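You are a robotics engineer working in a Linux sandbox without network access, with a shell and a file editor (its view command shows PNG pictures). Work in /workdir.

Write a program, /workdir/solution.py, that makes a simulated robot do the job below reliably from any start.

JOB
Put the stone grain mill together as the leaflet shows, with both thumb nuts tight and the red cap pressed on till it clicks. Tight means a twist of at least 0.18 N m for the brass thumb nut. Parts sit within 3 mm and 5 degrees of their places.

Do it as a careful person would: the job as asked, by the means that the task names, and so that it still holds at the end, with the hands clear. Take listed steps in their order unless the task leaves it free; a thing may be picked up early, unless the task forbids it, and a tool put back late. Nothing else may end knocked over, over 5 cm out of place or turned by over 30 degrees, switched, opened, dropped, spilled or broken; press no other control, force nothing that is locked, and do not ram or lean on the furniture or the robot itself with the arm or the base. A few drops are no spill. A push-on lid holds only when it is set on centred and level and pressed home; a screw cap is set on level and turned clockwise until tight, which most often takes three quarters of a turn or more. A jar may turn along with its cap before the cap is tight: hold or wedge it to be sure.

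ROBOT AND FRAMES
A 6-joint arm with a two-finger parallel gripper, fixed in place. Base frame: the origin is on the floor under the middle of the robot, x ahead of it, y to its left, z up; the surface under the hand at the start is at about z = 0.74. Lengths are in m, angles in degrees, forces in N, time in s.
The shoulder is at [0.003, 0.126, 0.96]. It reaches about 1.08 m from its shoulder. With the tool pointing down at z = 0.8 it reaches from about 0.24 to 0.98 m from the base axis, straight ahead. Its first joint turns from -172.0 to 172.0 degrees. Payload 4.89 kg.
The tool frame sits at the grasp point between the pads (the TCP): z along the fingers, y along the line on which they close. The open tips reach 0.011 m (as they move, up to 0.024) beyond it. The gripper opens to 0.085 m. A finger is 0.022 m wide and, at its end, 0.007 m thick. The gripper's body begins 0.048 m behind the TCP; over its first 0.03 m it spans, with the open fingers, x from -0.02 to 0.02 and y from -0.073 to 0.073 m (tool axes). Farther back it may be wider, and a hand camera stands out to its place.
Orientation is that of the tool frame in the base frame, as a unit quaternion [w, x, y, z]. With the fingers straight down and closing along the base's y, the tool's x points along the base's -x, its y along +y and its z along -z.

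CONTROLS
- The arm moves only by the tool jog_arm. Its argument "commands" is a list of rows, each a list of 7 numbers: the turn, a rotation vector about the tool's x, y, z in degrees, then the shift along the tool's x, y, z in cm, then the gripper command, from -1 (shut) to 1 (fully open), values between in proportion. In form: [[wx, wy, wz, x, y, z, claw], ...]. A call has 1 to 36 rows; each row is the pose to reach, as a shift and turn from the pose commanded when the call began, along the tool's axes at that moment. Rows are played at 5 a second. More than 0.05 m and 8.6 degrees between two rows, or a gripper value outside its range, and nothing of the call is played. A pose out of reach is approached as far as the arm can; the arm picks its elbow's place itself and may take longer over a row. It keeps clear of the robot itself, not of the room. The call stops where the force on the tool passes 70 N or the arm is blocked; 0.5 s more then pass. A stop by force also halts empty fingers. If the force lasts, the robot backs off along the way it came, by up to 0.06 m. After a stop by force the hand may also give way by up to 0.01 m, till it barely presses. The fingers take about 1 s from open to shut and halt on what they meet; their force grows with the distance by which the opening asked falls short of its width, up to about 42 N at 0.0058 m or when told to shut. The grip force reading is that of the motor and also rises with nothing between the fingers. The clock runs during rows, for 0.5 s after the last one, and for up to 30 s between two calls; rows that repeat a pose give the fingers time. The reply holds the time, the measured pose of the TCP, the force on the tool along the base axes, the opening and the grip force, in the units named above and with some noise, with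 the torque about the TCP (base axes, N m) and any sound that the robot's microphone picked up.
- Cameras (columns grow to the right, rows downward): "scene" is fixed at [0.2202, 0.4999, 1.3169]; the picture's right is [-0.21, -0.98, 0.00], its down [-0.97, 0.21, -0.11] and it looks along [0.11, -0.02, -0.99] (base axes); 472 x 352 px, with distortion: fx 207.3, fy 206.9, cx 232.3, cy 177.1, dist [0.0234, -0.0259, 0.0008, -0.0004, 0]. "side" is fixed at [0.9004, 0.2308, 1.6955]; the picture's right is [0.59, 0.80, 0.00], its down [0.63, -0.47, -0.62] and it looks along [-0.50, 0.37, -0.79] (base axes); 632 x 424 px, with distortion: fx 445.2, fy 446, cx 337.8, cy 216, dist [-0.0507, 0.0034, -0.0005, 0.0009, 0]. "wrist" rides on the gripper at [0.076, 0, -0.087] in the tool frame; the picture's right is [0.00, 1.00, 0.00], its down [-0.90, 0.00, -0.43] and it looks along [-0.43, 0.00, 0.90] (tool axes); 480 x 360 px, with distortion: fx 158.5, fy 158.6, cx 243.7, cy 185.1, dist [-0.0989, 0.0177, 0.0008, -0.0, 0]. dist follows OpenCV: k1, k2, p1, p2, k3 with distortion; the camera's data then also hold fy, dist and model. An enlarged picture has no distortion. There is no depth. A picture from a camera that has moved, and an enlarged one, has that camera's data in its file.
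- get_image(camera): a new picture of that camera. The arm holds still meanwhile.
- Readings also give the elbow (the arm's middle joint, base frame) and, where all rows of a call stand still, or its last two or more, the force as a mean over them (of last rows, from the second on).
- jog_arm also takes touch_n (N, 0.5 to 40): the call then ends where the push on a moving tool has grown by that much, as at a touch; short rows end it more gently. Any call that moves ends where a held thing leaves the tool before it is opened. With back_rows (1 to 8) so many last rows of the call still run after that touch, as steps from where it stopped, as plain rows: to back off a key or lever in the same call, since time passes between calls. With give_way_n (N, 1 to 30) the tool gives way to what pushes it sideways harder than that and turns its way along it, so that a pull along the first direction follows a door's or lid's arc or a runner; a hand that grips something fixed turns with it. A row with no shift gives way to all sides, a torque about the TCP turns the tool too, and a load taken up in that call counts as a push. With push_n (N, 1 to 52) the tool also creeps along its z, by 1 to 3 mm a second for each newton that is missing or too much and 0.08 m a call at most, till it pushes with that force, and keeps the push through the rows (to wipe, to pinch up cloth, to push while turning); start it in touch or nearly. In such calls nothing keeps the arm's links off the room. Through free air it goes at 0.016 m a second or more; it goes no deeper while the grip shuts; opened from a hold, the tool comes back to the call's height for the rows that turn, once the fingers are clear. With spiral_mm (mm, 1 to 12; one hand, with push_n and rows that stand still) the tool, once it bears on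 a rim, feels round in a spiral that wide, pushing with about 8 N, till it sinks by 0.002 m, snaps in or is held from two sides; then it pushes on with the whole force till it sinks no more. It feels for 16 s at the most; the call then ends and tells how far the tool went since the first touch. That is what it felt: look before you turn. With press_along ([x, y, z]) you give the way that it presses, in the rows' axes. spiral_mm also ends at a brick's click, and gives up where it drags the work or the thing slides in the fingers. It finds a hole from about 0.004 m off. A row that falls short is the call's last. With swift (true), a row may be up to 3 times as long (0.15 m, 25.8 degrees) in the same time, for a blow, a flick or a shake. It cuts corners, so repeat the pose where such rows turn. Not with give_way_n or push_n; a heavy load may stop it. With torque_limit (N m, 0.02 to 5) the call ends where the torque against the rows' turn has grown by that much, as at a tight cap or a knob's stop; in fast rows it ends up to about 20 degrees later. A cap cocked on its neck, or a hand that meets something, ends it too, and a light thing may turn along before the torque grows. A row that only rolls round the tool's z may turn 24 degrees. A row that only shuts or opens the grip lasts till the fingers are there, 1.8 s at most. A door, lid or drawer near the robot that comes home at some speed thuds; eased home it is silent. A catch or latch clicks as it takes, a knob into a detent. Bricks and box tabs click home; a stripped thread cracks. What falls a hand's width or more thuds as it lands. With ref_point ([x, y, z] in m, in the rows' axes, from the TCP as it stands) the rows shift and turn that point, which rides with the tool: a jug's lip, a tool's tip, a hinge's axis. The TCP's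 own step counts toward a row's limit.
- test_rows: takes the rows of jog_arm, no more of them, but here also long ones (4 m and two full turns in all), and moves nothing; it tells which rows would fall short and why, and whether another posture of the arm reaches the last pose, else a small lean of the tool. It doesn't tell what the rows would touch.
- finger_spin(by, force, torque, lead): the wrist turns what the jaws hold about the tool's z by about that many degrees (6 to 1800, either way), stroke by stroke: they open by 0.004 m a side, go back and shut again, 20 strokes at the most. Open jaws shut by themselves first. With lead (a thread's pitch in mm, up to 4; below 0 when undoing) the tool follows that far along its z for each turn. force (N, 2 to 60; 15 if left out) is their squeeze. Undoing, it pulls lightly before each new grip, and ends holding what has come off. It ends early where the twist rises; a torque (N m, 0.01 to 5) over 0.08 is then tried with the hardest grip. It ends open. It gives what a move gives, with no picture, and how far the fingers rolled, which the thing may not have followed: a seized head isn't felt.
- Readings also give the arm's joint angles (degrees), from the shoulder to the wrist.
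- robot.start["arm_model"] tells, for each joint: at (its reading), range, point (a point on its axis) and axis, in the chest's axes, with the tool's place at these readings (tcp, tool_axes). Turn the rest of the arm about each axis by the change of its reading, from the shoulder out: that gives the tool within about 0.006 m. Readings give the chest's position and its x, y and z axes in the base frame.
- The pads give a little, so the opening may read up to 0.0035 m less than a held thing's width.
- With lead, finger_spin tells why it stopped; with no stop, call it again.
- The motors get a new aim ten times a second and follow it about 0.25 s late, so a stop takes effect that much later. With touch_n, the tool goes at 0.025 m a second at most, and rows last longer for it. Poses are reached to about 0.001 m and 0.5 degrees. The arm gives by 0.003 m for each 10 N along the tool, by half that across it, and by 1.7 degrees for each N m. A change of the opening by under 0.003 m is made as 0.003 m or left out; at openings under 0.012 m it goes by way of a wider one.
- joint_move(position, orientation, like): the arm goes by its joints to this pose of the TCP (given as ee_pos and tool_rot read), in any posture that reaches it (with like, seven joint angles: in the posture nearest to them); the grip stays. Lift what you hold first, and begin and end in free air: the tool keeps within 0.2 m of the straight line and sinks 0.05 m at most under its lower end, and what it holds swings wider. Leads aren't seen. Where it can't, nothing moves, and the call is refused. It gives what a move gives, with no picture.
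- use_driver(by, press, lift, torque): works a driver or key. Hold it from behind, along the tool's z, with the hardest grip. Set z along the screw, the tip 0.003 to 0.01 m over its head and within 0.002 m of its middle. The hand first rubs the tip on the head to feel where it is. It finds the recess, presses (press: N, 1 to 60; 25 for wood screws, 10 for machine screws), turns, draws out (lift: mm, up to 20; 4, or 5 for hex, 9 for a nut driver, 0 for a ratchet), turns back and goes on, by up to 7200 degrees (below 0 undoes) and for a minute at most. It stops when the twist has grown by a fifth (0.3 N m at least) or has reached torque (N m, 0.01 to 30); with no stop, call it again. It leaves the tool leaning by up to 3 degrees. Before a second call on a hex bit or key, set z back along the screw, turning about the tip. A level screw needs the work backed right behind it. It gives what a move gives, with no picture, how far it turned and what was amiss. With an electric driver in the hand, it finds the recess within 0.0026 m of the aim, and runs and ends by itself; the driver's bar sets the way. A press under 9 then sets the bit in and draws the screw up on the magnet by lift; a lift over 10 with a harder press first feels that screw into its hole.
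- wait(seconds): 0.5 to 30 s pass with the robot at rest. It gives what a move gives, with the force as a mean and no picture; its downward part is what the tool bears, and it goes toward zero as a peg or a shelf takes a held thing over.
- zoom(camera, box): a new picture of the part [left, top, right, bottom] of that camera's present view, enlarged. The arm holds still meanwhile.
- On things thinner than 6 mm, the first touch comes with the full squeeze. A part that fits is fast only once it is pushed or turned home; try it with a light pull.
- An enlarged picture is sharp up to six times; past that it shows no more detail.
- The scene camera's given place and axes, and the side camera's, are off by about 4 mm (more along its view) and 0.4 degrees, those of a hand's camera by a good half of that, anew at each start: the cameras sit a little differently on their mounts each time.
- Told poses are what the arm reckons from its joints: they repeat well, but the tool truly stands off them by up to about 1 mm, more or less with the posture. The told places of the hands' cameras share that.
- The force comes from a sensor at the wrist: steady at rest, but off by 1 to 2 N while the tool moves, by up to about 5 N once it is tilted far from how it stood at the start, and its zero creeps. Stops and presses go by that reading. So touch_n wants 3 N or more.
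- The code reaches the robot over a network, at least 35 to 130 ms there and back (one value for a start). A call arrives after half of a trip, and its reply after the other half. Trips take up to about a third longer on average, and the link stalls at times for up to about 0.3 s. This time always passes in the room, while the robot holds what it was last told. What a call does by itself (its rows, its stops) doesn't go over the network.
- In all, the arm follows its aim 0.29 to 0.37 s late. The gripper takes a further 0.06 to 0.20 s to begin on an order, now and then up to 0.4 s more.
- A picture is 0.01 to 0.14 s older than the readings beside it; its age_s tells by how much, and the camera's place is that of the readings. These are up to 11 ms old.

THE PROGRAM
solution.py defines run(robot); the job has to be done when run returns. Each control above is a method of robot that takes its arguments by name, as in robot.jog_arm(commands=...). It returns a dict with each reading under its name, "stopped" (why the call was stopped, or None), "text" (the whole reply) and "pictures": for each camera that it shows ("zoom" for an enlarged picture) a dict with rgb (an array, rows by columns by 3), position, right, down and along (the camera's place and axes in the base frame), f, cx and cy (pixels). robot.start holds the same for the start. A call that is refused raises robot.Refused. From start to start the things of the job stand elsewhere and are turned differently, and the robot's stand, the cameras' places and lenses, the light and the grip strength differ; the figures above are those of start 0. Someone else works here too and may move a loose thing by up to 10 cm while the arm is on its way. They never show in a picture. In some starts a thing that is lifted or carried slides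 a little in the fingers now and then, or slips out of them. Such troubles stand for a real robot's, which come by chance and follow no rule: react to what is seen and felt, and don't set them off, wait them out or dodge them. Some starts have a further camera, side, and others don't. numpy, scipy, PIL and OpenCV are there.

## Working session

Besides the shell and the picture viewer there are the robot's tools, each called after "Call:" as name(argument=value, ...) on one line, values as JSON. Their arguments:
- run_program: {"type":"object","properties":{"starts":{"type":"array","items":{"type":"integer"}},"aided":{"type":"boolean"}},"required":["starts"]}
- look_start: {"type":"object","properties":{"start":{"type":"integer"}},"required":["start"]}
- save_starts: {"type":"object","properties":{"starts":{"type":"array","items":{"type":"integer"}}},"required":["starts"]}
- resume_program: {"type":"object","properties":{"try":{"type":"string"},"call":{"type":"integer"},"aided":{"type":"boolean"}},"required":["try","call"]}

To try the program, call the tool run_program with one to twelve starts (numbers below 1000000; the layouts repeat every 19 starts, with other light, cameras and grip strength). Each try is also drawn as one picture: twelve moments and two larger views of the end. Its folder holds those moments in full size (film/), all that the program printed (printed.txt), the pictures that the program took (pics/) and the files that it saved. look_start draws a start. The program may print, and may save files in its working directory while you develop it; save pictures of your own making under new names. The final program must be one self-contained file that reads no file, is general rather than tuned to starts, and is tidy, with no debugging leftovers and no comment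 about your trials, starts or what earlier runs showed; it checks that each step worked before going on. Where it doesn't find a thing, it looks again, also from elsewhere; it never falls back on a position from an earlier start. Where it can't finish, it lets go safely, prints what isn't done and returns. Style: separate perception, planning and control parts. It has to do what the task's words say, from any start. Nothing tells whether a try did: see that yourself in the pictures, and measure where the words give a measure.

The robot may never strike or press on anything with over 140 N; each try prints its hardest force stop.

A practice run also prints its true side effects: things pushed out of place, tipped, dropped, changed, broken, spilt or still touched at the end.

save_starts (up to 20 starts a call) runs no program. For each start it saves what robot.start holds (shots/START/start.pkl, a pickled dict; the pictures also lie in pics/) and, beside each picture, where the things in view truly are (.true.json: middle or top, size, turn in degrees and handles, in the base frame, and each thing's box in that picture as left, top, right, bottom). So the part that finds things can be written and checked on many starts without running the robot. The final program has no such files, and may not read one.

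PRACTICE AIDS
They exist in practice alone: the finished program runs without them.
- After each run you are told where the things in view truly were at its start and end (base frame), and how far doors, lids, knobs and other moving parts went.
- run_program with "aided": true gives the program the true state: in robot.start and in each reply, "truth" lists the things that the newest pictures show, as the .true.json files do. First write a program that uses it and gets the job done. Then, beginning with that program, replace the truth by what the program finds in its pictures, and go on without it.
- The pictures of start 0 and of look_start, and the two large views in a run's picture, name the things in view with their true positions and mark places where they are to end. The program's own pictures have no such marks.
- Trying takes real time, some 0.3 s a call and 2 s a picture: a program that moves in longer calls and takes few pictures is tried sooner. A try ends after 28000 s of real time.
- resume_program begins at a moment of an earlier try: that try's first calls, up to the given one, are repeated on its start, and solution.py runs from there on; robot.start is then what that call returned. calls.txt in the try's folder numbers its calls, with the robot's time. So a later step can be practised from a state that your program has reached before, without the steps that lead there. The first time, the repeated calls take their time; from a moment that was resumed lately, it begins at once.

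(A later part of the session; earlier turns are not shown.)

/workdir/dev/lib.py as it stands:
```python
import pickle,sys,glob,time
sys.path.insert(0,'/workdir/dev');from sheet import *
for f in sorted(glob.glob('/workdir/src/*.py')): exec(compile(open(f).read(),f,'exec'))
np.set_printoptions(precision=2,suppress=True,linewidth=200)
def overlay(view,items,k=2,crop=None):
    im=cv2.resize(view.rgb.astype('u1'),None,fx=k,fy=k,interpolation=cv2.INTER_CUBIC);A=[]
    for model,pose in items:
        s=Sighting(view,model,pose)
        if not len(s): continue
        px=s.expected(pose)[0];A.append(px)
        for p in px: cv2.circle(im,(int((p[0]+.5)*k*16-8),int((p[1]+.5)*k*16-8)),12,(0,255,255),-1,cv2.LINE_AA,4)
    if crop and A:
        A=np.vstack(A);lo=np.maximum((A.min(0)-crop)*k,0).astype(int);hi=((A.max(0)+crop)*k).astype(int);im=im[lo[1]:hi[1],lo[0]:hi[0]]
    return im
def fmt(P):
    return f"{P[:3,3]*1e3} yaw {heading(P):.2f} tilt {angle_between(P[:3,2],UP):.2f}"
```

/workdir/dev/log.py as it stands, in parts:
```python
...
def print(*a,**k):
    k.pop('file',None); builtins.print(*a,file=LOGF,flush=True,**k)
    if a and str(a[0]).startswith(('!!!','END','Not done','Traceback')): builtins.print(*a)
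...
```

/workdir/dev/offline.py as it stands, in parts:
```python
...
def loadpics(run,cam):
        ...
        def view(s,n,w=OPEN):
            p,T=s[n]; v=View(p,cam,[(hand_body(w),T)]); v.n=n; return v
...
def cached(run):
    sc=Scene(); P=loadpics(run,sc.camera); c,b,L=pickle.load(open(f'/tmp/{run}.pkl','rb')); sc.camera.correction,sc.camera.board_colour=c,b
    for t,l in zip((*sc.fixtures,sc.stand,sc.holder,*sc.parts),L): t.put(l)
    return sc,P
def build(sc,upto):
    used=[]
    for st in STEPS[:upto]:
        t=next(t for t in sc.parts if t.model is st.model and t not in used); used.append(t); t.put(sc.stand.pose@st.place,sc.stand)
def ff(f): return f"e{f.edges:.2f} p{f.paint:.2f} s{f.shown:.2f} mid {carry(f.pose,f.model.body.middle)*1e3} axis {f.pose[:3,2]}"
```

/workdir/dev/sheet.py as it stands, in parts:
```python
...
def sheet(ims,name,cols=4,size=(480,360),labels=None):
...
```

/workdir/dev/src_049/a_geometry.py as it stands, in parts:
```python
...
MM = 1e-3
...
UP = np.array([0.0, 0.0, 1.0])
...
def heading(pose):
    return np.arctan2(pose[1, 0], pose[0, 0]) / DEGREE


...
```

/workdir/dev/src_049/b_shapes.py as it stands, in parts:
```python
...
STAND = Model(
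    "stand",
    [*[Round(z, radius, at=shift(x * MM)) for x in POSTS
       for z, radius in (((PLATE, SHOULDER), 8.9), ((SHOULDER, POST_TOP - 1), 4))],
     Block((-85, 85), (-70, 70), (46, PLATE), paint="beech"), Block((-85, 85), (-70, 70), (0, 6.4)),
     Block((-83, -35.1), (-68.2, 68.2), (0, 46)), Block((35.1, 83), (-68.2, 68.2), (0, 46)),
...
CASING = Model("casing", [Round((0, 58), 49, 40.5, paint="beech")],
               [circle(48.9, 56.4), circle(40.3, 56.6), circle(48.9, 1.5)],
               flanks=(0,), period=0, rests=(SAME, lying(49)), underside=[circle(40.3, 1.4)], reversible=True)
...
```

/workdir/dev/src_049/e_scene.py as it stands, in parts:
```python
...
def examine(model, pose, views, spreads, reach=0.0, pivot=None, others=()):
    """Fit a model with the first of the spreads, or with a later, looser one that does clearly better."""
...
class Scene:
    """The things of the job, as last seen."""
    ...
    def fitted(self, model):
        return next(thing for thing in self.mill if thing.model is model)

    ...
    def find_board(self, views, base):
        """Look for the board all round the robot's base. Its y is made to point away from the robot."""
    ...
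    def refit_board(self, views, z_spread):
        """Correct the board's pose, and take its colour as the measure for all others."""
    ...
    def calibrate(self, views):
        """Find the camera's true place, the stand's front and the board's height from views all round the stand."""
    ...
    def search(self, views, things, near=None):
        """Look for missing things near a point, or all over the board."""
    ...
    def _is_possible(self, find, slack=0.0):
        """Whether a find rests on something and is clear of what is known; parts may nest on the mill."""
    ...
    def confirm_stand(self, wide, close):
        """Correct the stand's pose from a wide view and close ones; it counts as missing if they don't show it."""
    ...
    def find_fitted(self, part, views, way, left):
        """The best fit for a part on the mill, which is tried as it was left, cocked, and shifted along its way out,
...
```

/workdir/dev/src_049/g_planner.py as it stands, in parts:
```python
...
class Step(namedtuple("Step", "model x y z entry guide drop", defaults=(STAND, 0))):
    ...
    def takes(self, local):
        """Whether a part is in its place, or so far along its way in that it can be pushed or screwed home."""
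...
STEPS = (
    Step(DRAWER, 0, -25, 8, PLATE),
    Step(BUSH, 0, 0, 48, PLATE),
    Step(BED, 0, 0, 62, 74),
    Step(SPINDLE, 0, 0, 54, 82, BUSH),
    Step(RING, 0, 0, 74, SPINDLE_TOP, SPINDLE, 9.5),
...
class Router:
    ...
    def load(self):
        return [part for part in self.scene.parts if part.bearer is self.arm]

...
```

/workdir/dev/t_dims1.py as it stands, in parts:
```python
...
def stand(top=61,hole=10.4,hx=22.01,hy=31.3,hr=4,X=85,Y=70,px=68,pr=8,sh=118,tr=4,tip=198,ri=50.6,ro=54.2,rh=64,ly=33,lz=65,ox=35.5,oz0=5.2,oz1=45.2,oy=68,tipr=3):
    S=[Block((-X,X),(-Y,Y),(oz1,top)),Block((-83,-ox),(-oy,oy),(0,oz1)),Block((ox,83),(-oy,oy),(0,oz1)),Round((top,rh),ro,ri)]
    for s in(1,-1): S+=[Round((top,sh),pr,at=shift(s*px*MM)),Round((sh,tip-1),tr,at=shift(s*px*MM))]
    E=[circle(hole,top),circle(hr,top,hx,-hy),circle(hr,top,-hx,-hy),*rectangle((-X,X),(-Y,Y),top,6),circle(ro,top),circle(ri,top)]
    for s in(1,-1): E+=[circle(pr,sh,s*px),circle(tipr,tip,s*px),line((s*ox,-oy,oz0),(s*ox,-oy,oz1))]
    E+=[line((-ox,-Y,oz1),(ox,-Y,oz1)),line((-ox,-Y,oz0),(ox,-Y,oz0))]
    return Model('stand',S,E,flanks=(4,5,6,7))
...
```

View /workdir/m1.png

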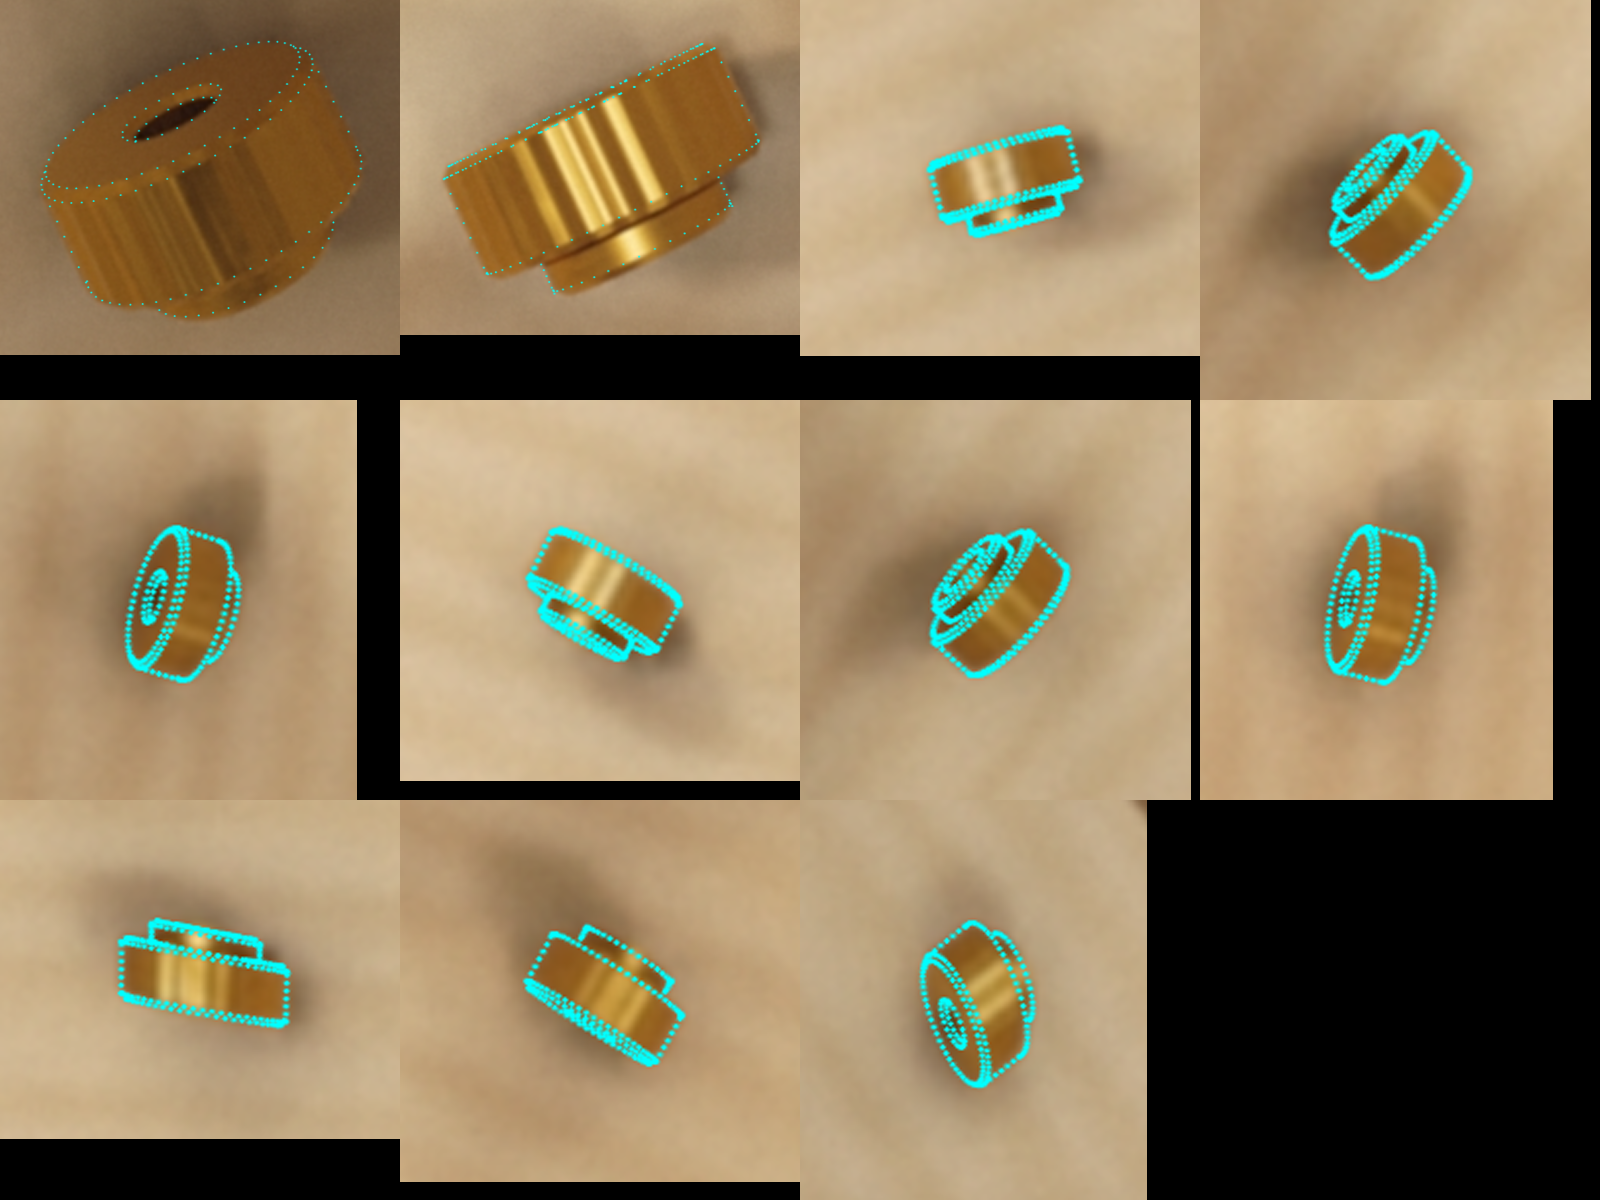

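```bash
cd /workdir; cat > dev/pics.py <<'E'
import glob,cv2,numpy as np,sys
run,a,b=sys.argv[1],int(sys.argv[2]),int(sys.argv[3]); cols=int(sys.argv[4]) if len(sys.argv)>4 else 8
num=lambda f:int(f.split('/')[-1].split('_')[0])
fs=[f for f in sorted(glob.glob(f'/workdir/runs/{run}/pics/*_zoom.png'),key=num) if a<=num(f)<=b]
w=1600//cols;h=w*3//4
rows=(len(fs)+cols-1)//cols; S=np.zeros((rows*h,cols*w,3),'u1')
for i,f in enumerate(fs):
    im=cv2.resize(cv2.imread(f),(w,h),interpolation=cv2.INTER_AREA); cv2.putText(im,str(num(f)),(3,16),0,.55,(0,255,255),2)
    S[i//cols*h:i//cols*h+h,i%cols*w:i%cols*w+w]=im
cv2.imwrite('/workdir/m1.png',S); print(len(fs))
E
python3 dev/pics.py 050_start1019 0 125 8; cp m1.png m2.png; python3 dev/pics.py 050_start1019 380 620 10
```

```text
44
90
```

View /workdir/m2.png

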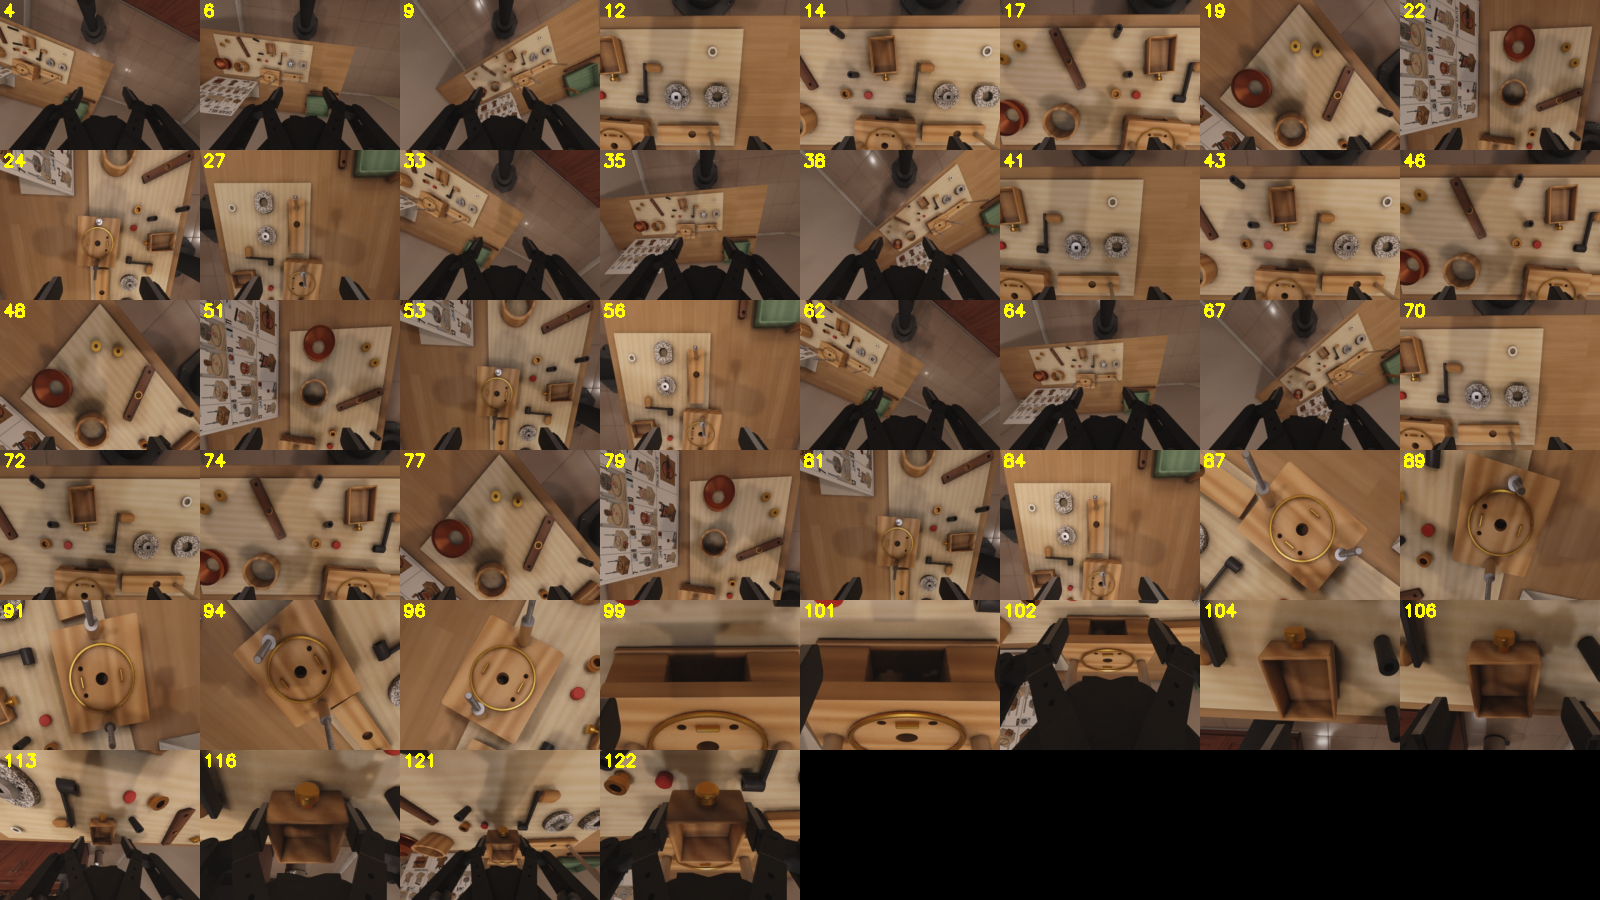

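View /workdir/m1.png

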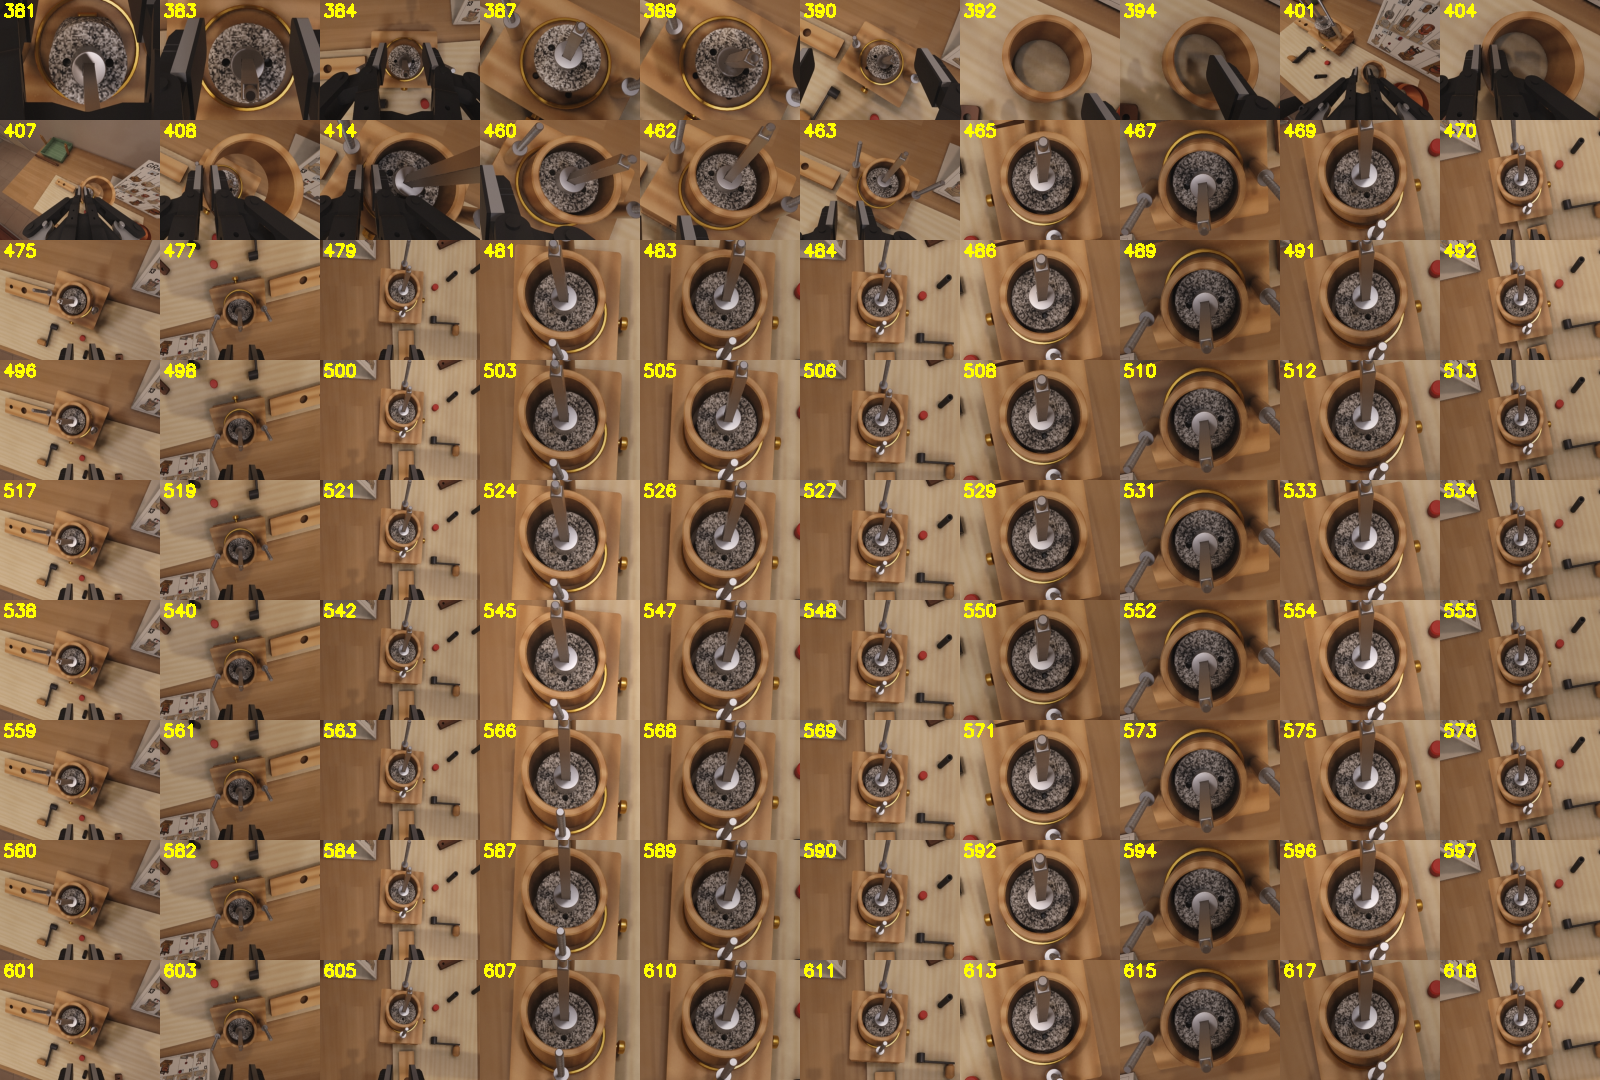

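```bash
cd /workdir; python3 dev/pics.py 050_start1019 618 690 8; cat > /tmp/c.py <<'E'
exec(open('/workdir/dev/offline.py').read())
sc,P=cached('050_start1019')
cam=sc.camera
ns=sorted(P)
# stand in the sweeps
for k in (3,13,23):
    views=[P.view(n) for n in ns[k:k+7]]
    f=examine(STAND,sc.stand.pose,views,Scene.RESTING,4*MM); print('stand sweep',ff(f))
sc.calibrate([P.view(n) for n in (87,89,91,94,96)]); print(sc.stand.missing,fmt(sc.stand.pose),sc.ground)
print('stand cal',ff(examine(STAND,sc.stand.pose,[P.view(n) for n in (87,89,91,94,96)],Scene.RESTING,4*MM)))
pickle.dump((sc.camera.correction,sc.camera.board_colour,[t.local for t in (*sc.fixtures,sc.stand,sc.holder,*sc.parts)]),open('/tmp/050_start1019.pkl','wb'))
build(sc,7); cas=sc.fitted(CASING); st=STEPS[6]; ims=[]
for close,wide in (([460,462],463),([460,462,465,467,469],470),([481,483],484),([481,483,486,489,491],492),([607,610,613,615,617],618)):
    V=[P.view(n,.02) for n in close]; sc.confirm_stand(P.view(wide,.02),V)
    f=sc.find_fitted(cas,V,UP,0); L=inv(sc.stand.pose)@f.pose
    print(close,ff(f),fmt(L),st.takes(L))
    ims+=[overlay(v,[(CASING,f.pose)],k=2) for v in V[-3:]]
sheet(ims[:8],'/workdir/m2.png',cols=4,size=(480,360))
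E
time python3 /tmp/c.py
```

```text
26
stand sweep e0.55 p0.81 s1.07 mid [265.95 791.04 848.06] axis [0.02 0.   1.  ]
stand sweep e0.55 p0.80 s1.07 mid [265.93 790.99 848.31] axis [0.02 0.   1.  ]
stand sweep e0.55 p0.80 s1.07 mid [265.78 791.05 848.26] axis [0.02 0.   1.  ]
False [267.5  788.66 751.88] yaw -4.24 tilt 0.09 0.7518848101819409
stand cal e0.70 p0.85 s0.96 mid [267.35 788.58 850.39] axis [-0. -0.  1.]
[460, 462] e0.74 p0.49 s0.81 mid [269.76 789.76 845.44] axis [-0.03 -0.03  1.  ] [ 2.89  2.59 63.94] yaw 0.88 tilt 2.42 False
[460, 462, 465, 467, 469] e0.76 p0.48 s0.81 mid [269.8  790.21 844.55] axis [-0.03 -0.03  1.  ] [ 2.71  2.78 63.72] yaw 0.58 tilt 2.49 False
[481, 483] e0.69 p0.48 s0.74 mid [269.97 787.65 840.79] axis [-0.01  0.05  1.  ] [ 2.73 -2.36 60.12] yaw 0.67 tilt 3.12 False
[481, 483, 486, 489, 491] e0.78 p0.48 s0.78 mid [269.66 790.27 844.54] axis [-0.03 -0.03  1.  ] [ 2.65  2.81 63.62] yaw 0.26 tilt 2.39 False
[607, 610, 613, 615, 617] e0.77 p0.47 s0.80 mid [269.69 790.24 844.88] axis [-0.03 -0.03  1.  ] [ 2.63  2.81 63.9 ] yaw 0.16 tilt 2.46 False
real	0m8.090s
user	0m8.011s
sys	0m0.277s
```

View /workdir/m1.png

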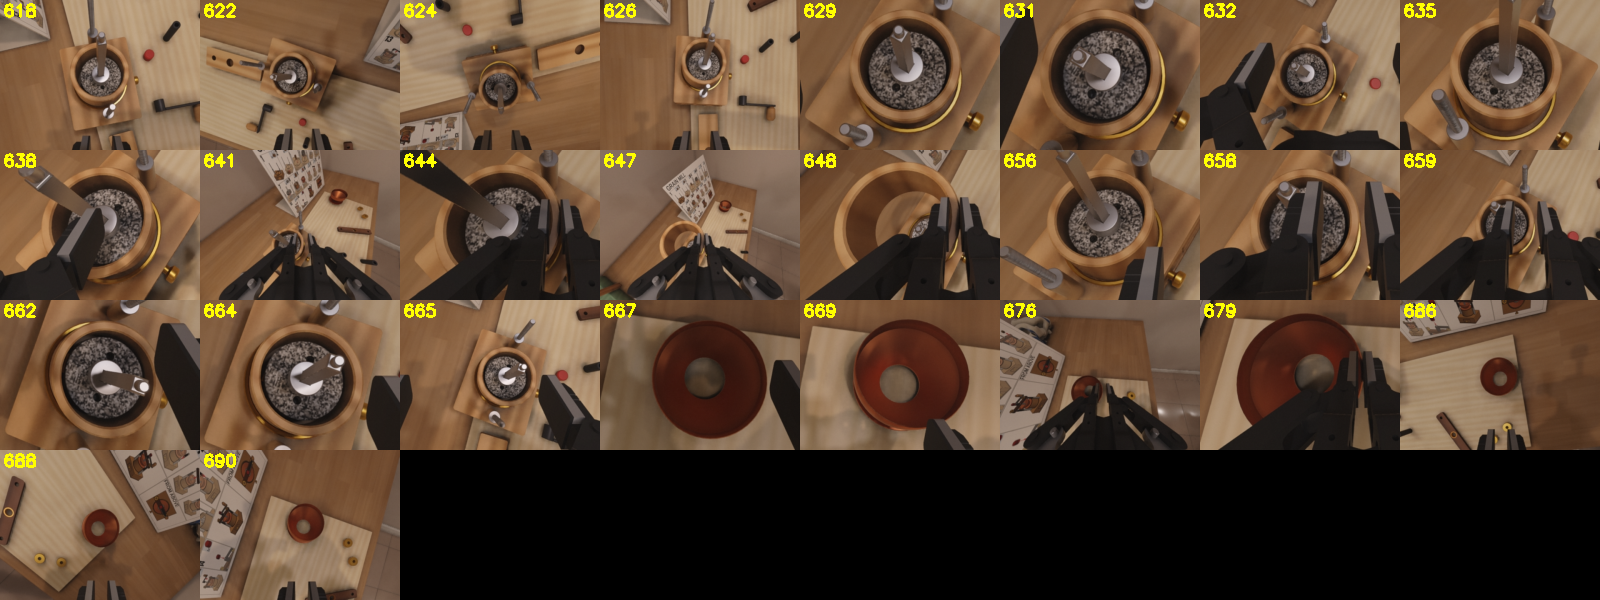

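View /workdir/m2.png

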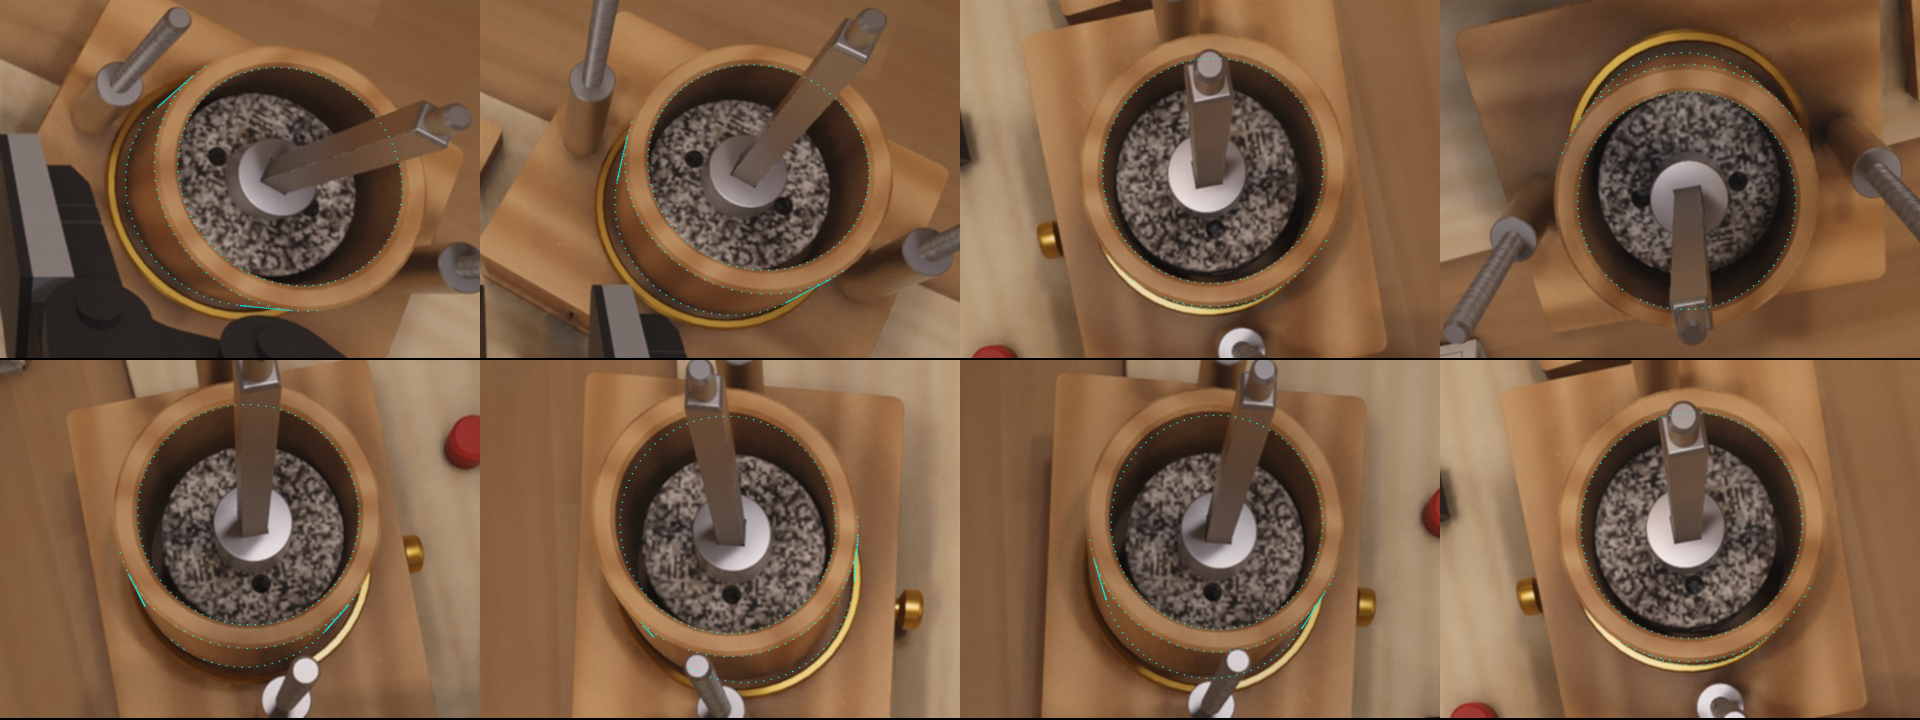

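```bash
cd /workdir; cat > /tmp/c.py <<'E'
exec(open('/workdir/dev/offline.py').read())
_f=Scene._finds
def f2(s,t,poses,views):
    r=_f(s,t,poses,views)
    for p,f in zip(poses,r): print('     cand',fmt(p),'->',ff(f),'yaw %.0f'%heading(f.pose),f.sure,s._is_possible(f))
    return r
Scene._finds=f2
for k in (0,10,20):
    sc=Scene(); P=loadpics('050_start1019',sc.camera); ns=sorted(P); sc.board.missing=True
    sc.find_board([P.view(n) for n in ns[k:k+3]],np.array([0,0.126,0])); views=[P.view(n) for n in ns[k+3:k+10]]
    sc.refit_board(views,5); print(fmt(sc.board.pose),sc.camera.board_colour); sc.search(views,[sc.stand]); print(sc.stand.missing)
E
time python3 /tmp/c.py; cat dev/bench.py; cat dev/bench2.py; cat dev/bench3.py
```

```text
[327.56 648.23 754.17] yaw -0.01 tilt 0.00 [147.6  116.52  86.38]
     cand [265.11 786.73 754.17] yaw -7.96 tilt 0.00 -> e0.55 p0.79 s1.08 mid [265.51 788.75 847.84] axis [0.01 0.01 1.  ] yaw -7 True True
     cand [266.03 787.58 754.17] yaw 173.04 tilt 0.00 -> e0.49 p0.80 s1.08 mid [265.06 789.81 846.96] axis [0.02 0.   1.  ] yaw 174 False True
     cand [264.14 788.96 754.17] yaw 3.98 tilt 0.00 -> e0.38 p0.77 s0.99 mid [263.57 787.69 849.54] axis [ 0.01 -0.02  1.  ] yaw 4 False True
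     cand [264.85 779.39 754.17] yaw -177.02 tilt 0.00 -> e0.37 p0.75 s1.08 mid [264.28 782.96 853.01] axis [ 0.02 -0.01  1.  ] yaw -179 False True
     cand [269.73 798.47 754.17] yaw -15.91 tilt 0.00 -> e0.34 p0.80 s0.99 mid [268.47 797.43 851.95] axis [ 0.01 -0.    1.  ] yaw -15 False True
False
[327.49 648.36 754.25] yaw -0.02 tilt 0.00 [143.7  113.7   84.93]
     cand [266.85 786.83 754.25] yaw -5.97 tilt 0.00 -> e0.52 p0.79 s1.08 mid [265.51 789.92 846.31] axis [0.02 0.01 1.  ] yaw -6 True True
     cand [265.93 787.62 754.25] yaw 173.04 tilt 0.00 -> e0.48 p0.79 s1.08 mid [265.11 790.   846.75] axis [0.02 0.   1.  ] yaw 174 False True
     cand [263.86 787.03 754.25] yaw 5.97 tilt 0.00 -> e0.38 p0.77 s1.09 mid [263.03 788.38 849.68] axis [ 0.01 -0.01  1.  ] yaw 6 False True
     cand [262.91 787.41 754.25] yaw -175.03 tilt 0.00 -> e0.37 p0.77 s1.00 mid [263.44 787.71 849.45] axis [ 0.01 -0.02  1.  ] yaw -176 False True
     cand [267.63 794.52 754.25] yaw -15.91 tilt 0.00 -> e0.42 p0.77 s0.99 mid [266.74 791.53 851.69] axis [ 0.   -0.01  1.  ] yaw -12 False True
False
[327.4  648.3  754.53] yaw -0.02 tilt 0.00 [144.61 114.53  85.47]
     cand [264.9  786.69 754.53] yaw -7.96 tilt 0.00 -> e0.53 p0.79 s1.08 mid [265.2  789.17 847.59] axis [0.02 0.01 1.  ] yaw -6 True True
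     cand [265.82 787.53 754.53] yaw 173.04 tilt 0.00 -> e0.48 p0.79 s1.08 mid [265.   790.04 846.65] axis [0.02 0.   1.  ] yaw 174 False True
     cand [263.92 788.91 754.53] yaw 3.98 tilt 0.00 -> e0.38 p0.77 s1.09 mid [263.3  787.88 849.79] axis [ 0.01 -0.02  1.  ] yaw 4 False True
     cand [266.8  791.32 754.53] yaw -175.03 tilt 0.00 -> e0.41 p0.79 s1.08 mid [263.8  790.58 847.93] axis [0.02 0.01 1.  ] yaw -179 False True
     cand [266.64 777.34 754.53] yaw -177.02 tilt 0.00 -> e0.31 p0.69 s1.00 mid [266.27 776.33 855.36] axis [0.   0.01 1.  ] yaw -176 False True
False
exec(open('/workdir/dev/dbg.py').read().split("if __name__")[0])
def cases():
    C=pickle.load(open('/workdir/dev/cases.pkl','rb'));seen=set();last=None
    for c in C:
        if c['name'] in('stand','holder') or not c['truth']: continue
        if last!=c['run']:
            try: D,V=loadrun(c['run'])
            except Exception as e: print('skip',c['run'],e);continue
            last=c['run']
        if c['n'] not in D['states']: continue
        try: A=restore(D,c['n'])
        except Exception as e: print('skip',c['run'],repr(e));continue
        S=A.scene;th=[t for t in S.missing if t.model.name==c['name']]
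        if not th or not th[0].tumbled or th[0].local is None: continue
        th=th[0]
        T=[t for t in c['truth'] if t[0][2]>.7 and not any(o.model is th.model and norm(o.middle-t[0])<.012 for o in S.standing())]
        if len(T)!=1: continue
        key=(c['run'][-3:],c['name'],tuple(np.round(T[0][0],2)))
        if key in seen: continue
        seen.add(key)
        ns=[n for n in sorted(V) if n>c['n']][:3]
        yield c,A,th,np.array(T[0][0]),T[0][1],[V[n] for n in ns],ns
if __name__=='__main__':
    out=[]
    for c,A,th,P,tilt,vs,ns in cases():
        print(c['run'],c['n'],c['name'],((P-A.scene.ground*UP)*1e3).round(),tilt,'moved %.0f'%(norm((th.middle-P)[:2])*1e3),ns,flush=True)
        out.append((c,P,tilt,ns))
    pickle.dump(out,open('/workdir/dev/bench.pkl','wb'))
import sys
exec(open('/workdir/dev/bench.py').read().split("\nif __name__")[0])
k,K,tag=int(sys.argv[1]),int(sys.argv[2]),sys.argv[3]
B=pickle.load(open('/workdir/dev/bench.pkl','rb'));OUT=[]
cv2.setNumThreads(1)
for i,(c,P,tilt,ns) in enumerate(B):
    if i%K!=k or len(sys.argv)>4 and str(i) not in sys.argv[4:]: continue
    D,V=loadrun(c['run']);A=restore(D,c['n']);S=A.scene;vs=[V[n] for n in ns]
    th=[t for t in S.missing if t.model.name==c['name']][0];last=th.middle*[1,1,0]+S.ground*UP
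    F=[];_f=S._finds
    def f(*a):
        r=_f(*a);F.extend(r);return r
    S._finds=f
    t0=time.process_time();S.search(vs,[th],last);dt=time.process_time()-t0
    res='MISS' if th.missing else 'ok' if norm(th.middle-P)<.01 else 'FALSE'
    tl=0 if th.missing else angle_between(th.pose[:3,2],UP)
    th.missing=True
    R=[(f.pose,f.edges,f.paint,f.shown,S._is_possible(f),norm(carry(f.pose,f.model.body.middle)-P)) for f in F if f.score>.3]
    sc=lambda r:np.nan_to_num(r[1])+.3*r[2]
    g=max([r for r in R if r[5]<.008],key=sc,default=None);b=max([r for r in R if r[5]>.02 and r[4] and r[3]>.2],key=sc,default=None)
    s=lambda r:'-' if r is None else f"e{r[1]:.2f} p{r[2]:.2f} s{r[3]:.2f} {'' if r[4] else 'IMPOSSIBLE'}"
    print(i,c['run'],c['name'],tilt,res,'%.0f'%tl,'| true',s(g),'| false',s(b),'' if b is None else (carry(inv(S.board.pose)@b[0],th.model.body.middle)*1e3).round(),'%.0fs'%dt,flush=True)
    OUT.append((i,R))
pickle.dump(OUT,open(f'/tmp/bench_{tag}_{k}.pkl','wb'))
exec(open('/workdir/dev/bench.py').read().split("\nif __name__")[0])
tag=sys.argv[1]
B=pickle.load(open('/workdir/dev/bench.pkl','rb'));R=dict(sum([pickle.load(open(f,'rb')) for f in glob.glob(f'/tmp/bench_{tag}_*.pkl')],[]))
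nf=0
for i in sorted(R):
    c,P,tilt,ns=B[i];D=pickle.load(open(f"/workdir/runs/{c['run']}/dbg.pkl",'rb'));A=restore(D,c['n']);S=A.scene
    th=[t for t in S.missing if t.model.name==c['name']][0]
    F=[(S._weighed(Find(th.model,*r[:4])),r[5]) for r in R[i]];F=[f for f in F if f[0].sure and S._is_possible(f[0])]
    g=max([f for f,d in F if d<.008],key=lambda f:f.score,default=None);b=max([f for f,d in F if d>.02],key=lambda f:f.score,default=None)
    s=lambda f:'-' if f is None else f"{f.score:.2f} e{f.edges:.2f} p{f.paint:.2f} s{f.shown:.2f} {(carry(inv(S.board.pose)@f.pose,th.model.body.middle)*1e3).round()}"
    nf+=b is not None
    if g is None or b is not None: print(i,c['run'],c['name'],tilt,'true',s(g),'| false',s(b),'LOSES'*bool(g and b and b.score>g.score))
print(nf)
real	0m24.931s
user	0m25.066s
sys	0m0.576s
```

```bash
cd /workdir; ls -la /tmp/bench_* | tail; python3 -c "
import pickle,collections
B=pickle.load(open('dev/bench.pkl','rb'));print(len(B),collections.Counter(b[0]['name'] for b in B),collections.Counter(b[0]['run'][:3] for b in B));print(B[0])"; sed -n 60,202p src/a_geometry.py; ls dev
```

```text
-rw-r--r-- 1 agent agent 788547 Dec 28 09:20 /tmp/bench_a_0.pkl
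-rw-r--r-- 1 agent agent 871336 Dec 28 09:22 /tmp/bench_a_1.pkl
91 Counter({'thumb nut': 19, 'bed stone': 13, 'spindle': 10, 'sleeve': 8, 'hopper': 7, 'bronze bush': 7, 'bridge bar': 6, 'crank': 6, 'casing': 5, 'white ring': 4, 'runner stone': 4, 'red cap': 1, 'flour catcher': 1}) Counter({'031': 35, '043': 13, '040': 10, '039': 8, '046': 8, '034': 7, '035': 5, '038': 5})
({'run': '031_start114', 'n': 171, 'name': 'bed stone', 'found': [17.84, 517.44, 11.03], 'truth': [([0.018, 0.518, 0.762], 0)], 'names': ['bed stone']}, array([0.018, 0.518, 0.762]), 0, [173, 175, 177])

def heading(pose):
    return np.arctan2(pose[1, 0], pose[0, 0]) / DEGREE


def angle_between(first, second):
    return np.arccos(np.clip(unit(first) @ unit(second), -1, 1)) / DEGREE


def spaced(first, last, gap):
    """Evenly spread values from first to last, no further apart than the gap."""
    return np.linspace(first, last, int(np.ceil(norm(np.subtract(last, first)) / gap - 1e-9)) + 1)


def grid(*axes):
    return np.stack(np.meshgrid(*axes), -1).reshape(-1, len(axes))


def within_slab(starts, rays, low, high):
    """From where to where (0 to 1) each ray lies between two bounds."""
    rays = np.where(np.abs(rays) < 1e-9, 1e-9, rays)
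    first, second = (low - starts) / rays, (high - starts) / rays
    return np.maximum(np.minimum(first, second), 0), np.minimum(np.maximum(first, second), 1)


class Block:
    """A box, given by its spans along x, y and z in mm."""

    def __init__(self, x, y, z, at=SAME, paint=None):
        spans = np.array([x, y, z], float) * MM
        self.at, self.paint = at @ shift(*spans.mean(axis=1)), paint
        self.back = inv(self.at)
        self.half = np.ptp(spans, axis=1) / 2

    def distance(self, points):
        over = np.abs(components(self.back, points)) - self.half[:, None]
        return norm(np.maximum(over, 0), axis=0) + np.minimum(over.max(axis=0), 0)

    def crosses(self, starts, ends, slack):
        """Which segments go deeper into the box than the slack."""
        starts, ends = carry(self.back, starts), carry(self.back, ends)
        enter, leave = within_slab(starts, ends - starts, slack - self.half, self.half - slack)
        return np.maximum.reduce(list(enter.T)) < np.minimum.reduce(list(leave.T))

    def skin(self, gap):
        points = grid(*[spaced(-half, half, gap) for half in self.half])
        return carry(self.at, points[(np.abs(points) > self.half - 1e-9).any(axis=1)])


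class Round:
    """A rod, tube or funnel along z, in mm; a radius is one value or a pair for the lower and upper end."""

    def __init__(self, z, outer, inner=0.0, at=SAME, paint=None):
        self.z = np.array(z, float) * MM
        self.outer = np.broadcast_to(outer, 2) * MM
        self.inner = np.broadcast_to(inner, 2) * MM
        self.at, self.back, self.paint = at, inv(at), paint
        self.flare = np.diff(self.outer)[0] / np.diff(self.z)[0]

    def distance(self, points):
        x, y, height = components(self.back, points)
        radius = np.sqrt(x * x + y * y)
        across = radius - np.interp(height, self.z, self.outer)
        if self.inner.any():
            across = np.maximum(across, np.interp(height, self.z, self.inner) - radius)
        across /= np.hypot(1, self.flare)
        along = np.maximum(self.z[0] - height, height - self.z[1])
        return norm(np.maximum([across, along], 0), axis=0) + np.minimum(np.maximum(across, along), 0)

    def crosses(self, starts, ends, slack):
        """Which segments go deeper into the wall than the slack."""
        starts = carry(self.back, starts)
        rays = carry(self.back, ends) - starts
        enter, leave = within_slab(starts[:, 2], rays[:, 2], self.z[0] + slack, self.z[1] - slack)

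        def beyond(share, radii):
            x, y, z = (starts + share[:, None] * rays).T
            return np.hypot(x, y) - np.interp(z, self.z, radii)

        speed = np.hypot(rays[:, 0], rays[:, 1]) + 1e-9
        nearest = -np.sum(starts[:, :2] * rays[:, :2], axis=1) / speed ** 2
        slope = np.clip(self.flare * rays[:, 2] / speed, -0.999999, 0.999999)
        deepest = nearest + beyond(nearest, (0, 0)) * slope / np.sqrt(1 - slope ** 2) / speed
        hits = (enter < leave) & (beyond(np.clip(deepest, enter, leave), self.outer) < -slack)
        if self.inner.any():
            hits &= np.maximum(beyond(enter, self.inner), beyond(leave, self.inner)) > slack
        return hits

    def skin(self, gap):
        corners = np.c_[np.r_[self.inner[0], self.outer, self.inner[::-1]], self.z[[0, 0, 1, 1, 0]]]
        sides = zip(corners, corners[1:] if self.inner.any() else corners[1:4])
        rings = []
        for radius, height in np.vstack([spaced(first, last, gap)[:-1] for first, last in sides]):
            angles = spaced(0, 2 * np.pi, min(gap / (radius + 1e-9), np.pi / 4))[:-1]
            rings.append(np.c_[radius * np.cos(angles), radius * np.sin(angles), np.full(len(angles), height)])
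        return carry(self.at, np.vstack(rings))


def strut(first, last, width, thick):
    """A block between two points (mm) that lie in the y-z plane or, with the same y, in the x-z plane."""
    along = np.subtract(last, first, dtype=float)
    across = np.array([1.0, 0, 0] if along[1] else [0, 1.0, 0])
    at = shift(*np.multiply(first, MM))
    at[:3, :3] = np.c_[across, np.cross(unit(along), across), unit(along)]
    return Block((-width / 2, width / 2), (-thick / 2, thick / 2), (0, norm(along)), at)


class Body:
    """Solids that move as one."""

    def __init__(self, solids):
        self.solids = solids
        corners = np.vstack([solid.skin(1.0) for solid in solids])
        self.low, self.high = corners.min(axis=0), corners.max(axis=0)
        self.middle = (self.low + self.high) / 2
        self.radius = norm(corners - self.middle, axis=1).max()

    @lru_cache(maxsize=200)
    def skin(self, gap):
        points = np.vstack([solid.skin(gap) for solid in self.solids])
        return points[self.distance(points) > -0.5 * MM]

    def distance(self, points, matters=0.03, pose=SAME):
        """Distance to the body at a pose, negative inside; beyond `matters` only a lower bound."""
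        local = components(inv(pose), points).reshape(3, -1)
        result = norm(np.maximum(np.maximum(self.low[:, None] - local, local - self.high[:, None]), 0), axis=0)
        near = result < matters
        if near.any():
            close = local[:, near].T
            result[near] = np.min([solid.distance(close) for solid in self.solids], axis=0)
        return result.reshape(points.shape[:-1])

    def hides(self, points, eye):
        """Which of the points the body hides from the eye."""
        rays = unit(eye - points)
        near = norm(np.cross(self.middle - points, rays), axis=1) < self.radius
        hidden = np.zeros(len(points), bool)
        if near.any():
            starts, ends = points[near] + 1.2 * MM * rays[near], eye - 25 * MM * rays[near]
            hidden[near] = np.any([solid.crosses(starts, ends, 0.2 * MM) for solid in self.solids], axis=0)
        return hidden


alib.py
base.py
bench.pkl
bench.py
bench2.py
bench3.py
build.sh
cal2.pkl
cal4.pkl
cal_all.pkl
cases.pkl
cases.py
dbg.py
dims.py
dims3.py
ed.py
fit0.py
kin.py
leaf_all.pkl
lib.py
log.py
mosaic.py
offline.py
old_b_models.py
pics.py
rests.py
resume.py
scene0.pkl
scene1.pkl
scene10.pkl
scene11.pkl
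scene12.pkl
scene13.pkl
scene14.pkl
scene15.pkl
scene16.pkl
scene17.pkl
scene18.pkl
scene2.pkl
scene3.pkl
scene4.pkl
scene5.pkl
scene6.pkl
scene7.pkl
scene8.pkl
scene9.pkl
scenes.py
searches.py
sheet.py
src_023
src_026
src_027
src_028
src_031
src_034
src_035
src_039
src_041
src_045
src_047
src_049
surveys.py
t183.py
t201.py
t202.py
t203.py
t204.py
t205.py
t206.py
t207.py
t208.py
t_board.py
t_board2.py
t_c1.py
t_c2.py
t_c3.py
t_c4.py
t_c5.py
t_cal.py
t_dims1.py
t_dims2.py
t_edges.py
t_fallen.py
t_fetch.py
t_find.py
t_grip.py
t_hand.py
t_hand2.py
t_kin.py
t_l.py
t_leaf.py
t_map.py
t_nan.py
t_ortho.py
t_paint.py
t_plan.py
t_plan2.py
t_plan3.py
t_plan4.py
t_scene.py
t_show.py
t_show2.py
t_stand.py
t_stats.py
t_world.py
tab.py
truths.py
unsnap.py
x1.py
x10.py
x11.py
x12.py
x13.py
x2.py
x3.py
x4.py
x5.py
x6.py
x7.py
x8.py
x9.py
```

```bash
cd /workdir; cat dev/cases.py; cat dev/unsnap.py
```

```text
import re,glob,pickle,ast,os
C=[]
for f in sorted(glob.glob('/workdir/runs/0[34]*/log.txt')):
    run=f.split('/')[-2]
    if not os.path.exists(f.replace('log.txt','dbg.pkl')): continue
    L=open(f).read().split('\n');n=None;seen=[]
    for i,l in enumerate(L):
        m=re.match(r"find_missing (\[.*\]) #(\d+)",l)
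        if m: n=int(m[2]);names=ast.literal_eval(m[1]);continue
        m=re.match(r"   (.+?) (STILL MISSING|found \[(.*?)\].*?) cpu \d+ (\[.*\])$",l)
        if m and n is not None:
            T=ast.literal_eval(m[4]); C.append(dict(run=run,n=n,name=m[1],found=m[3] and [float(x) for x in m[3].split()],truth=T,names=names))
pickle.dump(C,open('/workdir/dev/cases.pkl','wb'))
print(len(C))
import numpy as np
for c in C:
    ok=c['found'] and any(np.hypot(c['found'][0]-t[0][0]*1e3,c['found'][1]-t[0][1]*1e3)<10 for t in c['truth'])
    if not ok: print(c['run'],c['n'],c['name'],c['found'],c['truth'])
def unsnap(w,S):
    sc=w.scene
    w.arm.reading,w.arm.aim,w.arm.opening=S['reading'],S['aim'],S['opening'];sc.camera.correction,sc.camera.board_colour=S['cam']
    for t,(l,b,m,*tu) in zip((*sc.fixtures,sc.stand,sc.holder,*sc.parts),S['things']):
        t.local,t.bearer,t.missing,t.tumbled=l,{'stand':sc.stand,'arm':w.arm,None:None}[b],m,any(tu)
        if b=='arm':
            w.held,w.hold=t,HOLDS[t.model][S['hold']]; w.grip=Grip(t,w.arm.pose,w.hold.width)
            w.grip.pinch,w.grip.seen,w.grip.edges=S.get('grip') or (S['pinch'],S['seen'],0)
    w.placed={STEPS[k]:sc.parts[v] for k,v in S.get('placed',{}).items()};w.arm.loaded=w.held is not None
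    w.fast={STEPS[k] for k in S.get('fast',[])}
    return w
```

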